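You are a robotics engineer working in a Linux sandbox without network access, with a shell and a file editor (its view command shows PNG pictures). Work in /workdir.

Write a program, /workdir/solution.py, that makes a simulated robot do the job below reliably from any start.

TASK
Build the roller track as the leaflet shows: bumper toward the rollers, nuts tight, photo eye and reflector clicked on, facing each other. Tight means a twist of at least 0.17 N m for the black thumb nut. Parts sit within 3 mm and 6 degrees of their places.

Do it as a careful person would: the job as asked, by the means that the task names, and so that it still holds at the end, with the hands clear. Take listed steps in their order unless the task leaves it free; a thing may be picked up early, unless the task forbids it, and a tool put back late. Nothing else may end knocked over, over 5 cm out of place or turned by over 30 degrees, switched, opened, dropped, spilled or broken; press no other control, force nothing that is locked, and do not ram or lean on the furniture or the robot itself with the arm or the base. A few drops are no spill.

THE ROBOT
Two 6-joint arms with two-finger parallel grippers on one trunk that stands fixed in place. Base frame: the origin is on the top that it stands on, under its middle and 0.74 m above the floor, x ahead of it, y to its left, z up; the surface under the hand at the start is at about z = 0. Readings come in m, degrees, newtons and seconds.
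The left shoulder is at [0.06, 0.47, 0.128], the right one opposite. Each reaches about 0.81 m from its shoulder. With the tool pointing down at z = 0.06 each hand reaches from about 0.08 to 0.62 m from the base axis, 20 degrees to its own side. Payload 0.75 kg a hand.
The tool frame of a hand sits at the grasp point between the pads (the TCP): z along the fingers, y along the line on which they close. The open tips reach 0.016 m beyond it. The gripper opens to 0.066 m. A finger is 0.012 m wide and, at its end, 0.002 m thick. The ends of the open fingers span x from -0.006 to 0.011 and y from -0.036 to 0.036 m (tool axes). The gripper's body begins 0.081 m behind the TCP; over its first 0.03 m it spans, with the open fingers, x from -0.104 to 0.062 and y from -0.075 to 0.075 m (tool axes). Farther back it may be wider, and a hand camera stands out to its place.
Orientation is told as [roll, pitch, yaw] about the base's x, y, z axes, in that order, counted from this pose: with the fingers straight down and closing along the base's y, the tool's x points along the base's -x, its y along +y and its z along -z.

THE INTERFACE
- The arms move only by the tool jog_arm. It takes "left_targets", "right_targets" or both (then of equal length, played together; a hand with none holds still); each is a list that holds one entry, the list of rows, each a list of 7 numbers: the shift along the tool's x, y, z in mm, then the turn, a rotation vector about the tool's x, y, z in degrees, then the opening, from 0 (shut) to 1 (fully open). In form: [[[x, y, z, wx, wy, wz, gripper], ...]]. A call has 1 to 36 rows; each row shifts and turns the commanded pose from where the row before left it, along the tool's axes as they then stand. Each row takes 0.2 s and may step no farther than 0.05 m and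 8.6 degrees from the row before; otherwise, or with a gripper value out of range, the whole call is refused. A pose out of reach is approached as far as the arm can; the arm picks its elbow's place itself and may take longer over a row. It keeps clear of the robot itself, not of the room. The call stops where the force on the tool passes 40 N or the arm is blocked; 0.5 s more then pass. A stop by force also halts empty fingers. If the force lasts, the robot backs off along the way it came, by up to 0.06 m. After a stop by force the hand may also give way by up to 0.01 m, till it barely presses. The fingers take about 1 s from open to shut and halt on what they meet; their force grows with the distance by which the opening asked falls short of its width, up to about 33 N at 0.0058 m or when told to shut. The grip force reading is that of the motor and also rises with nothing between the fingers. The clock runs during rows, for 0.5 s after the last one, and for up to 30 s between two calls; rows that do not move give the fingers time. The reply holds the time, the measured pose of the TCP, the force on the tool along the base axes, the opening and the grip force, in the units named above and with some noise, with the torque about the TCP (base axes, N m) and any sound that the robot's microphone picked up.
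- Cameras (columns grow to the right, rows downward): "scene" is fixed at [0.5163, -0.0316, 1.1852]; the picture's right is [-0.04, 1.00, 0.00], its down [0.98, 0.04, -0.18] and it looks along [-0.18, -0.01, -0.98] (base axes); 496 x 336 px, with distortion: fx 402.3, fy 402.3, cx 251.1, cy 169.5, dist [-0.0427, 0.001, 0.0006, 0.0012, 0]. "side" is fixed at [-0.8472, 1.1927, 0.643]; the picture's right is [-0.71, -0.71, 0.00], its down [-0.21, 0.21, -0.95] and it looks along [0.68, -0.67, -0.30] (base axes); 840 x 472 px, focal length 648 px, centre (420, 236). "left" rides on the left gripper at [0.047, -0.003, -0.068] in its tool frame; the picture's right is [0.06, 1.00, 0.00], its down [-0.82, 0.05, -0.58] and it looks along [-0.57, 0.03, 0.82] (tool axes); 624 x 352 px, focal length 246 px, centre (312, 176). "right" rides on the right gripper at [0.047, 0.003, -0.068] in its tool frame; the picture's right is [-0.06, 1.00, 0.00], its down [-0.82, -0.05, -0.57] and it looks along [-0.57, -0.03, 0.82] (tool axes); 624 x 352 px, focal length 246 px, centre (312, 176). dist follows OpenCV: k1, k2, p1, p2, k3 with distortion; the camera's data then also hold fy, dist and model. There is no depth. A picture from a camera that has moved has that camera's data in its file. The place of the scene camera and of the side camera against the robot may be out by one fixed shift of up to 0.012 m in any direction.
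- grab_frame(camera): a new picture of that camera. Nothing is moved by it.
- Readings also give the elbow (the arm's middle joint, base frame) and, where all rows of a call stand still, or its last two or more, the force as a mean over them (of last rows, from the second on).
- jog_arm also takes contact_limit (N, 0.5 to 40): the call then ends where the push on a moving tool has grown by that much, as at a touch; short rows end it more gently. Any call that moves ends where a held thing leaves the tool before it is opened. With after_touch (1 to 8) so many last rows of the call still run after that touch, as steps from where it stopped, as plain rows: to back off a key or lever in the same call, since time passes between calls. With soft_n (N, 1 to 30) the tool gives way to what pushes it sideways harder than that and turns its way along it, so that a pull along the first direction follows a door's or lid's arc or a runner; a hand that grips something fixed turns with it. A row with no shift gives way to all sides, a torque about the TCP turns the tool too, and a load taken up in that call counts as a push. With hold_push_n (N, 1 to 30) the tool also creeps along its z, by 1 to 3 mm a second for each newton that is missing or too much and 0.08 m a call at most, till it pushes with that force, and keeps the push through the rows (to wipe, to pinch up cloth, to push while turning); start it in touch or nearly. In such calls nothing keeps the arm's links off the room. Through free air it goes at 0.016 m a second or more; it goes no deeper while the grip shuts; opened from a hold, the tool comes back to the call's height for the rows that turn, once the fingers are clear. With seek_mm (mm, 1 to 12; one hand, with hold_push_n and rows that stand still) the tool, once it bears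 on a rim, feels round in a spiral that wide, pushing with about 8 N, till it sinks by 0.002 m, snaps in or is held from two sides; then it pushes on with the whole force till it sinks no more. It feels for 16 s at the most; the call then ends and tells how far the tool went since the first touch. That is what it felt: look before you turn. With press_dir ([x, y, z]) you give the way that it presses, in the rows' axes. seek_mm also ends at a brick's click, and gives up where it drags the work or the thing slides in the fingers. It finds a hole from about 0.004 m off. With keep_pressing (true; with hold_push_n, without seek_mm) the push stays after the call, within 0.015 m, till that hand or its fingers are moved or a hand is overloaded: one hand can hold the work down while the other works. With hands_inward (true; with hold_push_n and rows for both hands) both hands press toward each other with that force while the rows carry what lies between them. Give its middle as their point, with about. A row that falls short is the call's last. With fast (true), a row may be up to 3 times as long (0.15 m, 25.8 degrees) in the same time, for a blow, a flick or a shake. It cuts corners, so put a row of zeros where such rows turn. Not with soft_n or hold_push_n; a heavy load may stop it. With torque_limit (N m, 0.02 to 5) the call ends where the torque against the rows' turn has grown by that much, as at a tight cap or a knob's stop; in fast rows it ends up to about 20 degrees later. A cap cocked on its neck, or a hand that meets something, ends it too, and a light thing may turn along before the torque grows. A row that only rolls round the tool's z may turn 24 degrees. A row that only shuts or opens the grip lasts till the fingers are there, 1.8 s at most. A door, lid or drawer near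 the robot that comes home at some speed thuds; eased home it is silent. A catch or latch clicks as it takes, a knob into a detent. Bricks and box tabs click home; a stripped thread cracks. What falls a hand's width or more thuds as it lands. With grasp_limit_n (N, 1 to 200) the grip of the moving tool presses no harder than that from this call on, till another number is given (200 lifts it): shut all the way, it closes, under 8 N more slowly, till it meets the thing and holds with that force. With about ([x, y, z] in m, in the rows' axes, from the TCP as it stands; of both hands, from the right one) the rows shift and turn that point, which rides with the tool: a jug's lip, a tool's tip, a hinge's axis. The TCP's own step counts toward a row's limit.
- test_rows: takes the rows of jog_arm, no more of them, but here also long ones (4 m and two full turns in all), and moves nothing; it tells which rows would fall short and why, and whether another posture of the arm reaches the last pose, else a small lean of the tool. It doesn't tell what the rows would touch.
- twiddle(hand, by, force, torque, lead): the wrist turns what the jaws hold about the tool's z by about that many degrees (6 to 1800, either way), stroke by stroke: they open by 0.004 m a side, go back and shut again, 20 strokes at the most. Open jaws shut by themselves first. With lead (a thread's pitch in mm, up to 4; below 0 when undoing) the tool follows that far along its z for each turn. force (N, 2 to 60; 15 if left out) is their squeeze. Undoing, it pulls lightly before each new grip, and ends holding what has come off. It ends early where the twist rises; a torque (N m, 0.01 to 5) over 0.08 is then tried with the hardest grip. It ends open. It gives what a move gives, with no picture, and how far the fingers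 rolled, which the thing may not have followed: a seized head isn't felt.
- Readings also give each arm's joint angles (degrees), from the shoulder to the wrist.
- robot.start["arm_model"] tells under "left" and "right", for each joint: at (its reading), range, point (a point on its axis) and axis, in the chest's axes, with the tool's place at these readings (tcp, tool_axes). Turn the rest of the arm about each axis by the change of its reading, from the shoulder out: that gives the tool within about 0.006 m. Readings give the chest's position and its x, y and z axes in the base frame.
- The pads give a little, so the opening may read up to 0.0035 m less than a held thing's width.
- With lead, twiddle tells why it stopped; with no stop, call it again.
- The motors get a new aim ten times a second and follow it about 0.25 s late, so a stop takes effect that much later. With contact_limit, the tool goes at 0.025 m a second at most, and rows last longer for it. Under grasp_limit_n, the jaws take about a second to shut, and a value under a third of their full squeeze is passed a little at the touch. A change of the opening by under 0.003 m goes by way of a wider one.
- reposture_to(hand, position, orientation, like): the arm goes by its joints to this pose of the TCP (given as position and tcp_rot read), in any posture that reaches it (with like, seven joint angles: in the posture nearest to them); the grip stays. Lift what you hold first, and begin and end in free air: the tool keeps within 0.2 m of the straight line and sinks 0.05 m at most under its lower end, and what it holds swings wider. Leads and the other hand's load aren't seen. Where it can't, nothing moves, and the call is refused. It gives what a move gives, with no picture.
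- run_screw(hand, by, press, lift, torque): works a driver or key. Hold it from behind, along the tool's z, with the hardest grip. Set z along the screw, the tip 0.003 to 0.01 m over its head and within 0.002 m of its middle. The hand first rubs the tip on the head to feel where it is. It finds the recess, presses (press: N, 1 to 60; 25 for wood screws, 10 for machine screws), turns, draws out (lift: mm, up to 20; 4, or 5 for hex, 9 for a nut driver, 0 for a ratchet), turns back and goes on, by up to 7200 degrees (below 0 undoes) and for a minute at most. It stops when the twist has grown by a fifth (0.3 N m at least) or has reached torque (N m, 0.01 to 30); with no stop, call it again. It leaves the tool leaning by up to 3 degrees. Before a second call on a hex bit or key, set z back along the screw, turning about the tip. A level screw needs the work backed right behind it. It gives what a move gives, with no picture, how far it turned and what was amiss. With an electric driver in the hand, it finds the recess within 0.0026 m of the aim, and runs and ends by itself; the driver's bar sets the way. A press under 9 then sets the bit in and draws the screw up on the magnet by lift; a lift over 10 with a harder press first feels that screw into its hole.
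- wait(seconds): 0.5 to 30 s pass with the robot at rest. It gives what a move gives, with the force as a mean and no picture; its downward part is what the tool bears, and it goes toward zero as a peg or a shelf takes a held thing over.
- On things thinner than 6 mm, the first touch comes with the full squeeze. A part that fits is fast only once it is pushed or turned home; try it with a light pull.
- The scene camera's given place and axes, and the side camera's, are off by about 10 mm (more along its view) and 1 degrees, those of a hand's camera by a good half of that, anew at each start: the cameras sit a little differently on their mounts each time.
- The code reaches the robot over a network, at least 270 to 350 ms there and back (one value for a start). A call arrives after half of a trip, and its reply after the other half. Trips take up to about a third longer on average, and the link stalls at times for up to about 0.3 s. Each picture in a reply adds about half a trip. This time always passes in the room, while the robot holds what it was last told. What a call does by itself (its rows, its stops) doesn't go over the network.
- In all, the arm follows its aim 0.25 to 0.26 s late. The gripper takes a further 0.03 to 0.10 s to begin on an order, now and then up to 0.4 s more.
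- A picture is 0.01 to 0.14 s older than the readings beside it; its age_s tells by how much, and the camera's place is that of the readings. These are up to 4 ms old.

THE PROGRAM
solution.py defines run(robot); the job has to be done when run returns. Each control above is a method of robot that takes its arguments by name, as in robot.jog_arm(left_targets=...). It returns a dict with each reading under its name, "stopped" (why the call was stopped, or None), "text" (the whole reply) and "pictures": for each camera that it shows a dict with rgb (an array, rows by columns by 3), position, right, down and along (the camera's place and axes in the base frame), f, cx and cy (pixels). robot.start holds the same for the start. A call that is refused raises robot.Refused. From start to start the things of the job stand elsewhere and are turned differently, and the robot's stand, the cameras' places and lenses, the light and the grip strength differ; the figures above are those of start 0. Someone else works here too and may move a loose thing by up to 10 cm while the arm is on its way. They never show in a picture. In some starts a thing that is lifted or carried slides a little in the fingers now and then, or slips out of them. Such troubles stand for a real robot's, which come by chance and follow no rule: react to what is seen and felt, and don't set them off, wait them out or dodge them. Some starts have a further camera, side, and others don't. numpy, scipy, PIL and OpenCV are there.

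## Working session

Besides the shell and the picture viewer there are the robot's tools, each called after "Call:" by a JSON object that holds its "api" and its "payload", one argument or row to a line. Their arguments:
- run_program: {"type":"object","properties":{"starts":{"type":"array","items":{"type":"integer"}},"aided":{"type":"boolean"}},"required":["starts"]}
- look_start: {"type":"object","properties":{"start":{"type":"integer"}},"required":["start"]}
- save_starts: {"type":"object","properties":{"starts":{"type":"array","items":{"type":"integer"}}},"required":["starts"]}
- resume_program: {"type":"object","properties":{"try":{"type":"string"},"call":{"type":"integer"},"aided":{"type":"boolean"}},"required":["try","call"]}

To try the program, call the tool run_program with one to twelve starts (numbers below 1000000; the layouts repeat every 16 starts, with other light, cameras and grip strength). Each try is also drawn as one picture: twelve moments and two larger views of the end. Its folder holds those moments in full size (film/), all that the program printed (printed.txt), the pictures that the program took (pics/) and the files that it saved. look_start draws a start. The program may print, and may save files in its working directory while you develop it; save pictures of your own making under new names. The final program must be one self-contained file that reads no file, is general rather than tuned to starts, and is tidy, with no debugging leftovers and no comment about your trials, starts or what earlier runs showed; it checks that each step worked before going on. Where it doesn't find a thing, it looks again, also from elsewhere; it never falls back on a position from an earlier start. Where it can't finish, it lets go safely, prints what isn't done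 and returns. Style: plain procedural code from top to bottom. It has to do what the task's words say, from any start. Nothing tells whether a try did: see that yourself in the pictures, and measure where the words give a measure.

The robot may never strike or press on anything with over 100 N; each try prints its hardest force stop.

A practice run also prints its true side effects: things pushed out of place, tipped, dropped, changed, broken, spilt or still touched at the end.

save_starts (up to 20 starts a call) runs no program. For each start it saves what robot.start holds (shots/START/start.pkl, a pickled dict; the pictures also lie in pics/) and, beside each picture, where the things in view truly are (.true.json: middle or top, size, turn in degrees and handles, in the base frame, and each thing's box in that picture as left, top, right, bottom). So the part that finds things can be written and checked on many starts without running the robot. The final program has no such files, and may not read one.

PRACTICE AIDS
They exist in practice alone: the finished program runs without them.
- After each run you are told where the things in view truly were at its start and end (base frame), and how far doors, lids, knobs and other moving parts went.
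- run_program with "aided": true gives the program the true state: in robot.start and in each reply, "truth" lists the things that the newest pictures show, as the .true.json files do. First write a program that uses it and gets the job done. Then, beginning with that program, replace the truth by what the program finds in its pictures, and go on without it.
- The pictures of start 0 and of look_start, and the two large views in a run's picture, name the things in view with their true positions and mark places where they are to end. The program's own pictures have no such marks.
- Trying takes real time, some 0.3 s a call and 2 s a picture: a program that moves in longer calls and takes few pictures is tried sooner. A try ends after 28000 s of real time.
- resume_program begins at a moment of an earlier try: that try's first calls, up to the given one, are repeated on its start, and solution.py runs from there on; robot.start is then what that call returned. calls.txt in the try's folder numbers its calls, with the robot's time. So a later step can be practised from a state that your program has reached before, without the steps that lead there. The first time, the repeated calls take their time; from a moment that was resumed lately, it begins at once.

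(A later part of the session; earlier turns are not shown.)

```bash
cd /workdir && awk '/\[44[0-9] /,/\[460 /' runs/023_start90/log.txt | grep -v " BED " | cut -c1-420 | head -30; awk '$1>=446 && $1<=460' runs/023_start90/moves.txt | awk '{printf "%s %s %s %s n%s | aim1", $1,$2,$3,$4,$5; for(i=19;i<=24;i++) printf " %.0f",$i; printf " | read"; for(i=25;i<=30;i++) printf " %.0f",$i; print ""}'; awk '/\[10[6-9] /,/\[116 /' runs/023_start68/log.txt | cut -c1-300 | head -30
```

```text
[440 1274s] STRAY steel roller [ 374. -118.] 40.0 True (np.float64(0.04), array([ 373.02, -116.76,   33.51]), array([ 0.06, -0.  ,  1.  ]))
[440 1274s] PLAN steel roller right 1.902319582087925 False False [ 306.74 -132.23   35.89] lean 41.95715432384822 x 19.885456374557176
[441 1282s]   > jog_arm {} F [1.4, 2.0, 3.0] M [-0.25, 0.01, -0.06] open 0.0559 0.0 stops so far: 1, the hardest at 47 N
[443 1287s]   > jog_arm {} F [8.4, 12.6, 1.2] M [-0.22, 0.24, -0.09] open 0.0659 0.1 stops so far: 1, the hardest at 47 N
[445 1292s]   > jog_arm {} F [0.6, 1.5, 3.8] M [-0.25, 0.01, 0.02] open 0.0559 0.2 stops so far: 1, the hardest at 47 N
[446 1292s] hold 1.1064569101263122 27.0 [ 6.53  5.2  -2.45] TRUE-est [ 6.7 27.5  3.6] yaw 176 tilt 144
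[447 1295s]   > jog_arm {} F [10.0, 19.5, -2.3] M [-0.28, 0.09, -0.05] open 0.027 0.0 stops so far: 1, the hardest at 47 N
[447 1295s]   hold_at 0 [0.3 0.7 0.9]
[448 1296s]   > jog_arm {} F [8.5, 17.6, -1.1] M [-0.32, 0.02, -0.04] open 0.027 0.0 stops so far: 1, the hardest at 47 N
[449 1297s]   > jog_arm {} F [-6.4, -10.8, 1.9] M [0.24, -0.06, 0.08] open 0.027 0.0 stops so far: 1, the hardest at 47 N
[449 1297s] at grip [-0.52  2.18  1.54  0.05  0.06 -0.17]
[450 1299s]   > jog_arm {'grasp_limit_n': 200} F [-2.5, -4.0, 1.8] M [0.05, 0.04, -0.07] open 0.0 26.0 stops so far: 1, the hardest at 47 N
[450 1299s] closed 0.0 20
[451 1300s]   > jog_arm {} F [-5.8, -11.8, 2.6] M [0.39, -0.07, 0.01] open 0.0267 0.0 stops so far: 1, the hardest at 47 N
[452 1302s]   > jog_arm {} F [-8.6, -17.3, -0.6] M [0.3, -0.03, 0.04] open 0.027 0.0 stops so far: 1, the hardest at 47 N
[452 1302s] PRINT fit the steel roller: the fingers missed the steel roller
[453 1303s]   > jog_arm {} F [0.9, 0.8, 2.6] M [-0.29, 0.09, -0.08] open 0.0329 0.0 stops so far: 1, the hardest at 47 N
[454 1305s]   > jog_arm {} F [8.0, 16.9, -2.1] M [0.29, -0.03, 0.02] open 0.0329 0.0 right hand out of reach, approached as far as the arm can: row 3 (row 3: joint 5 at its end (1 is at the shoulder); short by 0.008 m and 0.0 degrees) / stops so far: 1, the hardest at 47 N
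[454 1305s] PRINT fit the steel roller: the right arm does not get there
[455 1306s]   > jog_arm {} F [10.8, 22.5, 0.0] M [-0.24, 0.18, -0.09] open 0.0389 0.1 stops so far: 1, the hardest at 47 N
[456 1308s]   > jog_arm {} F [0.0, 1.0, -6.3] M [0.29, -0.01, 0.07] open 0.0389 0.1 stops so far: 1, the hardest at 47 N
[456 1308s] PLAN steel roller right 2.357144952356304 False False [ 313.26 -127.03   33.45] lean 4.544676689187033 x -28.114543625442824
[457 1310s]   > jog_arm {} F [0.4, 2.2, -6.4] M [0.32, 0.0, 0.02] open 0.0559 0.0 right hand out of reach, approached as far as the arm can: row 1 (row 1: joint 5 at its end (1 is at the shoulder); short by 0.019 m and 0.0 degrees) / stops so far: 1, the hardest at 47 N
[457 1310s] PRINT fit the steel roller: the right arm does not get there
[458 1311s]   > jog_arm {} F [3.1, 6.6, -4.2] M [0.11, -0.11, 0.05] open 0.0621 0.2 stops so far: 1, the hardest at 47 N
[459 1312s]   > jog_arm {} F [5.6, 11.7, -1.2] M [0.07, -0.04, 0.0] open 0.0621 0.1 right hand out of reach, approached as far as the arm can: row 1 (row 1: joint 5 at its end (1 is at the shoulder); short by 0.008 m and 7.0 degrees) / stops so far: 1, the hardest at 47 N
[459 1312s] PRINT fit the steel roller: the right arm does not get there
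[459 1312s] FAILED fit the steel roller
[460 1313s]   > jog_arm {} F [6.8, 15.3, -0.9] M [-0.02, 0.06, 0.0] open 0.0659 0.0 stops so far: 1, the hardest at 47 N
447 1294.7 right follow<close_on n6 | aim1 62 60 40 -14 118 55 | read 63 62 40 -14 118 55
448 1296.3 right follow<close_on n4 | aim1 62 58 47 -14 113 56 | read 62 60 47 -14 113 56
449 1297.4 right follow<close_on n1 | aim1 62 59 48 -14 113 56 | read 62 60 47 -14 113 56
450 1298.8 right set_grip<close_on n1 | aim1 62 59 48 -14 113 56 | read 62 60 47 -14 113 56
451 1300.3 right set_grip<let_go n1 | aim1 62 59 48 -14 113 56 | read 62 60 47 -14 113 56
452 1302.1 right follow<let_go n5 | aim1 63 64 31 -15 125 53 | read 63 64 31 -15 125 53
453 1303.3 right set_grip<draw_back n1 | aim1 63 64 30 -15 125 53 | read 63 65 31 -15 125 53
454 1304.8 right follow<draw_back n7 | aim1 63 60 24 -18 133 49 | read 63 63 31 -15 125 52
455 1305.8 right set_grip<draw_back n1 | aim1 63 60 24 -18 133 49 | read 63 63 31 -15 125 52
456 1307.6 right follow<draw_back n5 | aim1 63 60 24 -17 132 49 | read 63 62 31 -15 124 52
457 1309.7 right follow<travel n12 | aim1 50 31 78 7 74 57 | read 63 62 31 -16 125 52
458 1310.9 right set_grip<draw_back n1 | aim1 50 31 78 7 74 57 | read 63 62 30 -16 126 52
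459 1311.9 right follow<draw_back n10 | aim1 63 59 24 -17 131 49 | read 63 62 30 -16 126 52
460 1312.9 right set_grip<draw_back n1 | aim1 63 59 24 -17 131 49 | read 63 62 30 -16 126 52
[106 250s]   p40 BED m0.53 n1637 [ 0.47  0.26  0.13 -0.02 -0.01  0.01] sd [0.3 0.5 0.5 0.3 0.2 0.2] 0.1s
[106 250s] result [ 0.19 -0.3   0.81  0.19 -0.35  0.79] [ 0.66  0.01 -0.01] TRUE-est [-0.6  0.4 -0.9] yaw 0 tilt 0
[106 250s] CHECKPOINT 03
[106 250s] ===== fit the steel roller cpu 36
[108 256s] PLAN steel roller right 0.14444672716062873 False False [ 323.25 -588.38    9.67] lean 0.12413031214560985 x 16.8000000000064
[110 260s] hold 0.0 36 [-0.18  0.43  0.06] TRUE-est [-1.   2.3  0.3] yaw -32 tilt 0
[111 262s]   hold_at 0 [-0.4  0.7 -0.8]
[112 264s]   > jog_arm {} F [1.5, -1.3, -5.7] M [-0.12, -0.06, 0.03] open 0.0359 0.1 stops so far: 1, the hardest at 40 N / stopped in row 3 (right hand): the force on the tool passed its limit at 40 N (the readings are from after the stop); the commanded pose is now the measured one
[112 264s] PRINT fit the steel roller: stopped in row 3 (right hand): the force on the tool passed its limit at 40 N (the readings are from after the stop); the commanded pose is now the measured one
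[113 265s]   > jog_arm {} F [4.1, -2.7, -4.2] M [0.09, 0.11, -0.06] open 0.0421 0.0 stops so far: 1, the hardest at 40 N
[114 269s]   > jog_arm {} F [1.3, -0.8, -5.6] M [-0.02, -0.25, -0.02] open 0.0421 0.1 stops so far: 1, the hardest at 40 N
[114 269s] PLAN steel roller right 0.22268275433209217 False False [ 356.43 -344.28   18.37] lean 0.13153529246210058 x 16.8000000000064
[115 275s]   > jog_arm {} F [1.3, -0.1, 3.9] M [-0.03, 0.21, 0.0] open 0.0559 0.1 stops so far: 1, the hardest at 40 N
[116 275s] hold 0.09950842818423722 36 [-0.71  0.02 -0.51] TRUE-est [-0.3  1.7  0.1] yaw 90 tilt 4
```

```bash
cd /workdir && cat tools/calls.py tools/show.py; python tools/calls.py 023_start68 108-117; awk '$1>=109 && $1<=114' runs/023_start68/moves.txt | awk '{printf "%s %s %s %s n%s | before", $1,$2,$3,$4,$5; for(i=7;i<=12;i++) printf " %.1f",$i; printf " | aim1"; for(i=19;i<=24;i++) printf " %.1f",$i; printf " | read"; for(i=25;i<=30;i++) printf " %.1f",$i; print ""}'; grep -n "323.25\|\-58[0-9]\.\|-587" runs/023_start68/log.txt | cut -c1-200; python tools/show.py 023_start68 1.5 2 42 -n
```

```text
import pickle,glob,sys
d=glob.glob('/workdir/runs/'+sys.argv[1]+'*')[0]; rg=[tuple(map(int,a.split('-'))) for a in sys.argv[2:]]
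for f in sorted(glob.glob(d+'/p*.pkl')):
    r=pickle.load(open(f,'rb'))
    if any(a<=r['call']<=b for a,b in rg): print(r['no'],f"c{r['call']}",r['hand'][0],end=' | ')
print()
# show.py rundir scale cols nos... -> v/a.png  (red: fit, green: prior with -p; -n no overlay)
exec(open('/workdir/tools/dv.py').read())
A=[a for a in sys.argv[1:] if not a.startswith('-')]; d=glob.glob('/workdir/runs/'+A[0]+'*')[0]; s=float(A[1]); c=int(A[2]); ims=[]
for no in A[3:]:
    no,*crop=no.split(':')
    r=pickle.load(open(f'{d}/p{int(no):03d}.pkl','rb')); p=prepare(r['raw']); p['pose']=np.eye(4)
    if 'mount' in r: p['fingers']=moved(fingers(r['opening']),inv(r['mount']))['solids']
    it=[(globals()[f['name']],f['view'],(255,0,0) if f['match']>.36 else (255,0,255)) for f in r['fits']]
    if '-p' in sys.argv: it=[(globals()[f['name']],f['prior'],(0,255,0)) for f in r['fits']]+it
    if '-n' in sys.argv: it=[]
    z=float(crop[2]) if crop else s; im=draw(p,it,z)
    if crop:
        w,h=int(624*s),int(352*s); u=int(np.clip(float(crop[0])*z-w/2,0,im.shape[1]-w)); v=int(np.clip(float(crop[1])*z-h/2,0,im.shape[0]-h)); im=im[v:v+h,u:u+w].copy()
    ims.append(label(im,f"{no} c{r['call']} "+' '.join(f"{f['name'][:3]}{f['match']:.2f}" for f in r['fits'][:6])))
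sheet('/workdir/v/a.png',ims,c)
42 c110 r | 43 c116 r | 
109 259.8 right follow<travel n10 | before -0.5 -20.5 99.7 1.2 99.1 1.2 | aim1 -24.0 -1.9 123.6 1.2 56.5 9.5 | read -23.8 -1.9 123.4 1.2 56.8 9.4
111 262.5 right follow<close_on n5 | before -23.9 -1.8 123.6 1.1 56.7 9.4 | aim1 -24.4 7.3 122.3 1.5 48.7 9.2 | read -24.3 7.5 122.3 1.5 49.0 9.3
112 264.2 right follow<close_on n3 | before -24.3 7.5 122.3 1.5 49.0 9.3 | aim1 -24.3 10.1 123.8 1.2 44.5 9.3 | read -23.7 9.0 122.8 1.5 46.2 9.9
113 265.4 right set_grip<draw_back n1 | before -23.7 9.0 122.8 1.5 46.2 9.9 | aim1 -23.7 9.0 122.8 1.5 46.2 9.9 | read -23.7 9.0 122.8 1.4 46.2 10.0
114 268.9 right follow<draw_back n13 | before -23.7 9.0 122.8 1.4 46.2 10.0 | aim1 -23.7 -3.4 110.0 1.3 69.9 10.1 | read -23.6 -3.8 110.9 1.1 69.3 10.7
80:[108 256s] PLAN steel roller right 0.14444672716062873 False False [ 323.25 -588.38    9.67] lean 0.12413031214560985 x 16.8000000000064
520:[446 1077s] PLAN steel roller right 0.22222222222468763 False False [ 323.07 -587.95    9.73] lean 0.00012899895411866067 x 16.8000000000064
637:[516 1240s] PLAN steel roller right 0.2183035350774634 False False [ 259.83 -583.21    9.57] lean 0.03561341464726751 x 16.8000000000064grep: warning: stray \ before -
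```

View /workdir/v/a.png

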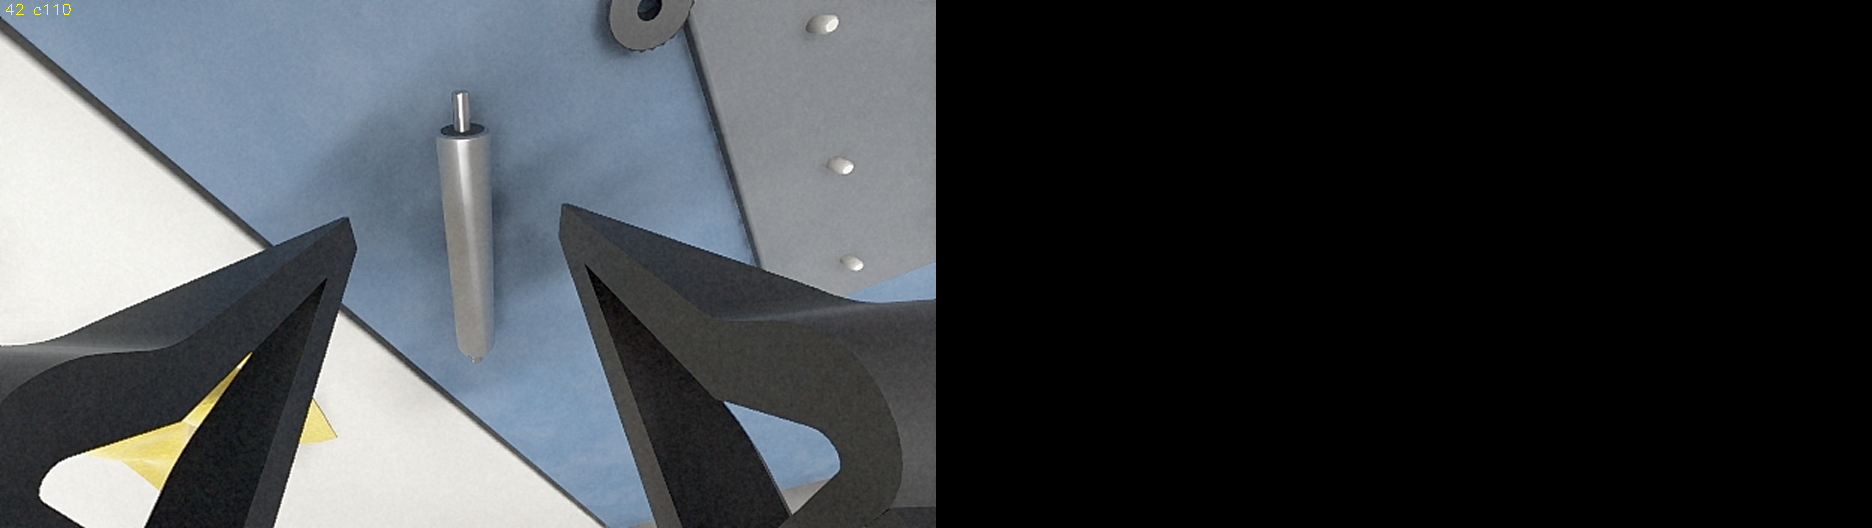

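```bash
cd /workdir && wc -l src/*.py && cat src/a_geo.py src/b_shapes.py
```

```text
   169 src/a_geo.py
    59 src/b_shapes.py
   229 src/c_see.py
   255 src/d_arm.py
   279 src/e_plan.py
   119 src/f_move.py
   505 src/g_find.py
   474 src/h_work.py
  2089 total
"""Builds the roller track: strips, rollers, end stop, guide rails, nuts, photo eye and reflector.

Lengths are in mm and poses are 4 x 4 matrices. The readings of the arms are degrees off, so every
grip and every fit is aimed by matching the edges of a model of the part to a hand camera's picture.
"""
import functools
import itertools

import cv2
import numpy as np
from scipy.spatial import ConvexHull
from scipy.spatial.transform import Rotation

cv2.setNumThreads(1)
X, Y, Z = np.eye(3)


# ---------------------------------------------------------------- poses

def pose(shift=(0, 0, 0), turn=(0, 0, 0)):
    """Pose from a shift and a rotation vector in degrees."""
    T = np.eye(4)
    T[:3, :3] = cv2.Rodrigues(np.radians(np.array(turn, float)))[0]
    T[:3, 3] = shift
    return T


def step(v):
    return pose(v[:3], v[3:])


def unstep(T):
    return np.r_[T[:3, 3], np.degrees(Rotation.from_matrix(T[:3, :3]).as_rotvec())]


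def frame(x, z, origin):
    """Pose with the given z axis, and with its x axis as near to x as can be."""
    z = unit(z)
    y = unit(np.cross(z, x))
    T = np.eye(4)
    T[:3] = np.c_[np.cross(y, z), y, z, origin]
    return T


def inv(T):
    return np.linalg.inv(T)


def adjoint(T):
    """Takes small steps from the frame of T to the frame that T is given in."""
    R = T[:3, :3]
    return np.block([[R, np.radians(np.cross(T[:3, 3], R.T).T)], [0 * R, R]])


def carry(T, points):
    return np.asarray(points, float) @ T[:3, :3].T + T[:3, 3]


def norm(v):
    return np.sqrt(np.einsum('...i,...i', v, v))


def unit(v):
    return np.asarray(v, float) / (norm(v)[..., None] + 1e-12)


def angle(a, b):
    return np.degrees(np.arccos(np.clip(unit(a) @ unit(b), -1, 1)))


def heading(v):
    return np.degrees(np.arctan2(v[1], v[0]))


def shifted(T, by):
    return pose(by) @ T


def turned(T, turn, about):
    return pose(about, turn) @ pose(-np.asarray(about, float)) @ T


def spin(axis, degrees):
    return pose(turn=np.asarray(axis) * degrees)


def loose(T, about, mm, degrees):
    """A spread for track: likely shifts along and turns about the axes of the frame that T is given in."""
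    sizes = np.diag(np.r_[np.ones(3) * mm, np.ones(3) * degrees])
    return adjoint(inv(T) @ pose(carry(T, about))) @ sizes


# ---------------------------------------------------------------- shapes
# A shape holds points on its edges (place, tangent and the normals of the two faces that meet there),
# tubes, whose outline depends on the view, and convex solids, which hide what lies behind them.

def solid(corners):
    """Its first point is its middle, and the second the corner farthest from there."""
    middle = np.mean(corners, axis=0)
    corners = np.array([middle, *sorted(corners, key=lambda corner: -norm(corner - middle))])
    planes = np.unique(ConvexHull(corners).equations.round(4), axis=0)
    return dict(edges=[], tubes=[], solids=[(corners, planes)])


def edge(a, b, n1, n2, gap=2.0):
    a, b = np.array(a, float), np.array(b, float)
    count = max(1, int(norm(b - a) / gap + 0.37))
    places = a + np.outer((np.arange(count) + 0.5) / count, b - a)
    return dict(edges=[np.c_[places, np.tile(np.r_[unit(b - a), n1, n2], (count, 1))]], tubes=[], solids=[])


def join(*shapes):
    return {key: [item for shape in shapes for item in shape[key]] for key in ('edges', 'tubes', 'solids')}


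def moved(shape, T):
    R = T[:3, :3]
    return dict(edges=[np.c_[carry(T, e[:, :3]), (e[:, 3:].reshape(-1, 3) @ R.T).reshape(-1, 9)] for e in shape['edges']],
                tubes=[(carry(T, a), carry(T, b), r) for a, b, r in shape['tubes']],
                solids=[(carry(T, corners), planes @ inv(T)) for corners, planes in shape['solids']])


def prism(profile, y0, y1, foot=True):
    """Edges of a profile, given counterclockwise in x and z, drawn out along y."""
    points = [np.array([x, 0.0, z]) for x, z in profile]
    sides = list(zip(points, points[1:] + points[:1]))
    normals = [unit(np.cross(Y, b - a)) for a, b in sides]
    pieces = []
    for i, (a, b) in enumerate(sides):
        if foot or normals[i][2] > -0.9:
            pieces += [edge(a + y * Y, b + y * Y, normals[i], side * Y) for y, side in ((y0, -1), (y1, 1))]
        if foot or min(normals[i][2], normals[i - 1][2]) > -0.9:
            pieces.append(edge(a + y0 * Y, a + y1 * Y, normals[i], normals[i - 1]))
    return join(*pieces)


def block(xs, ys, zs):
    return solid([(x, y, z) for x in xs for y in ys for z in zs])


def box(xs, ys, zs, foot=True):
    (x0, x1), (y0, y1), (z0, z1) = sorted(xs), sorted(ys), sorted(zs)
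    return join(prism([(x0, z0), (x1, z0), (x1, z1), (x0, z1)], y0, y1, foot), block(xs, ys, zs))


def ring(x, y, z, radius, up=1, outer=1):
    turn = np.linspace(0, 2 * np.pi, int(8 + 3.3 * radius), endpoint=False)
    out = np.c_[np.cos(turn), np.sin(turn), 0 * turn]
    points = np.c_[[x, y, z] + radius * out, np.cross(Z, out), np.tile(up * Z, (len(out), 1)), out if outer else 0 * out]
    return dict(edges=[points], tubes=[], solids=[])


def cylinder(x, y, radius, z0, z1, foot=True):
    turn = np.linspace(0, 2 * np.pi, 12, endpoint=False)
    body = solid([(x + radius * np.cos(t), y + radius * np.sin(t), z) for t in turn for z in (z0, z1)])
    body['tubes'] = [(np.array([x, y, z0], float), np.array([x, y, z1], float), radius)]
    return join(body, ring(x, y, z1, radius), *([ring(x, y, z0, radius, -1)] if foot else []))


def cloud(shape, gap=3.0):
    """Points on the surfaces of a shape's solids."""
    points = []
    for corners, _ in shape['solids']:
        for a, b, c in corners[ConvexHull(corners).simplices]:
            count = int(max(norm(b - a), norm(c - a), norm(c - b)) / gap) + 1
            u, v = np.mgrid[:count + 1, :count + 1].reshape(2, -1, 1) / count
            points.append((a + u * (b - a) + v * (c - a))[(u + v)[:, 0] < 1.001])
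    points = np.vstack(points)
    return points[np.unique((points * 1.3 / gap).round(), axis=0, return_index=True)[1]]


def fingers(opening):
    """The fingers and the gripper's front in the tool's frame."""
    blade = [(8.4, 0, 16), (-1.2, 0, 16), (8.4, 1.9, 16), (-1.2, 1.9, 16), (-32, 8.6, -68), (-32, 38, -68),
             (19.5, 25.6, -38.8), (18.5, 5.6, -38.8), (19.5, 38, -68), (18.5, 8.6, -68)]
    root = [(x, y, z) for x, z in ((15, -37), (22, -44), (26, -49), (27.5, -54), (27, -75), (15, -75)) for y in (6, 36)]
    return join(*(solid([(x, side * (opening / 2 + y), z) for x, y, z in part]) for part in (blade, root) for side in (-1, 1)))


def finger_edges(opening):
    lines = [((8.4, 0, 16), (-1.2, 0, 16), 0.8), ((-1.2, 0, 16), (-25.7, 6.8, -50.8), 2), ((8.4, 1.9, 16), (19.5, 25.6, -38.8), 2)]
    return join(*(edge(*[(x, side * (opening / 2 + y), z) for x, y, z in (a, b)], X, -Z, gap) for a, b, gap in lines for side in (-1, 1)))


def bed_shape():
    """The origin lies on the table amid the four studs, and x points to the end stop."""
    pieces = [box((-150, 176.7), (-75.3, 75.3), (0.3, 9.4))]
    for side in (-1, 1):
        post = [(151, 59), (158.3, 59), (158.3, 68.7), (165.5, 68.7), (165.5, 59), (172.8, 59), (172.8, 74.8), (151, 74.8)]
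        pieces += [box((-142.4, 142.4), (58 * side, 72 * side), (9.4, 18.1), False),
                   box((28, 56), (75.3 * side, 109 * side), (0.3, 9)),
                   cylinder(42, 97 * side, 7, 9, 36.7), cylinder(42, 97 * side, 3.75, 36.7, 45.5),
                   cylinder(-105, 65 * side, 2.7, 18, 66), cylinder(105, 65 * side, 2.7, 18, 66),
                   moved(prism([(x, y * side) for x, y in post[::side]], -42, -9.4), pose(turn=(-90, 0, 0))),
                   block((151, 158.3), (59 * side, 74.8 * side), (9, 42)), block((165.5, 172.8), (59 * side, 74.8 * side), (9, 42)),
                   block((158.3, 165.5), (68.7 * side, 74.8 * side), (9, 42))]
    return join(*pieces)


def strip_shape():
    notches = 35 * (np.arange(8) - 3.5)
    profile = [(-142.5, 0), (142.5, 0), (142.5, 20)]
    for x in notches[::-1]:
        profile += [(x + 5.5, 20), (x + 3.7, 18), (x + 3.7, 9), (x - 3.7, 9), (x - 3.7, 18), (x - 5.5, 20)]
    teeth = zip(np.r_[-142.5, notches + 3.7], np.r_[notches - 3.7, 142.5])
    return join(prism(profile + [(-142.5, 20)], -7, 7), block((-142.5, 142.5), (-7, 7), (0, 9)),
                *(solid([(x, y, z) for x, z in ((a, 9), (b, 9), (a, 18), (b, 18), (a + 1.8, 20), (b - 1.8, 20)) for y in (-7, 7)]) for a, b in teeth),
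                *(ring(x, 0, z, 3.3, up, 0) for x in (-105, 105) for z, up in ((0, -1), (20, 1))))


def roller_shape():
    end = join(ring(0, 0, 55.9, 9.7), ring(0, 0, 56.2, 8.3, 1, 0), ring(0, 0, 56.2, 2.95, 1, 0), cylinder(0, 0, 2.95, 56.2, 69, False))
    return join(moved(dict(cylinder(0, 0, 10, -55, 55), edges=[]), ALONG_X), moved(end, ALONG_X), moved(end, inv(ALONG_X)))


ALONG_X = pose(turn=(0, 90, 0))
TRAY = 8
BED = bed_shape()
STRIP = strip_shape()
RAIL = join(box((-142.5, 142.5), (-7, 7), (0, 12)), *(ring(x, 0, z, 3.3, up, 0) for x in (-105, 105) for z, up in ((0, -1), (12, 1))))
ROLLER = roller_shape()
STOP = join(box((-68, 68), (-3, 3), (0, 52)), box((-40, 40), (3, 9), (33.2, 47)))
NUT = join(cylinder(0, 0, 11.3, 4, 12.8), ring(0, 0, 12.8, 3.2, 1, 0), cylinder(0, 0, 8.7, 0, 4), ring(0, 0, 0, 3.2, -1, 0))
EYE = join(box((-9.6, 9.6), (-12.7, 12.7), (0, 33.5)), moved(cylinder(0, 0, 6.7, 9.6, 13), pose((0, 0, 24.4)) @ ALONG_X))
REFLECTOR = join(box((-7.6, 7.6), (-14.6, 14.6), (0, 35.4)), box((7.6, 9.5), (-13.6, 13.6), (12.9, 35.2)))
LEAFLET = moved(box((0, 1.5), (-210, 210), (0, 300)), pose(turn=(0, 32, 0)))
BODY = join(block((-30, 30), (-79, 79), (-115, -74)), block((-35, 35), (-40, 40), (-215, -115)), block((30, 64), (-16, 16), (-112, -58)),
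            solid([(x, y, z) for x, z in ((-30, -100), (-100, -82), (-135, -115), (-135, -160), (-30, -160)) for y in (-28, 28)]))
```

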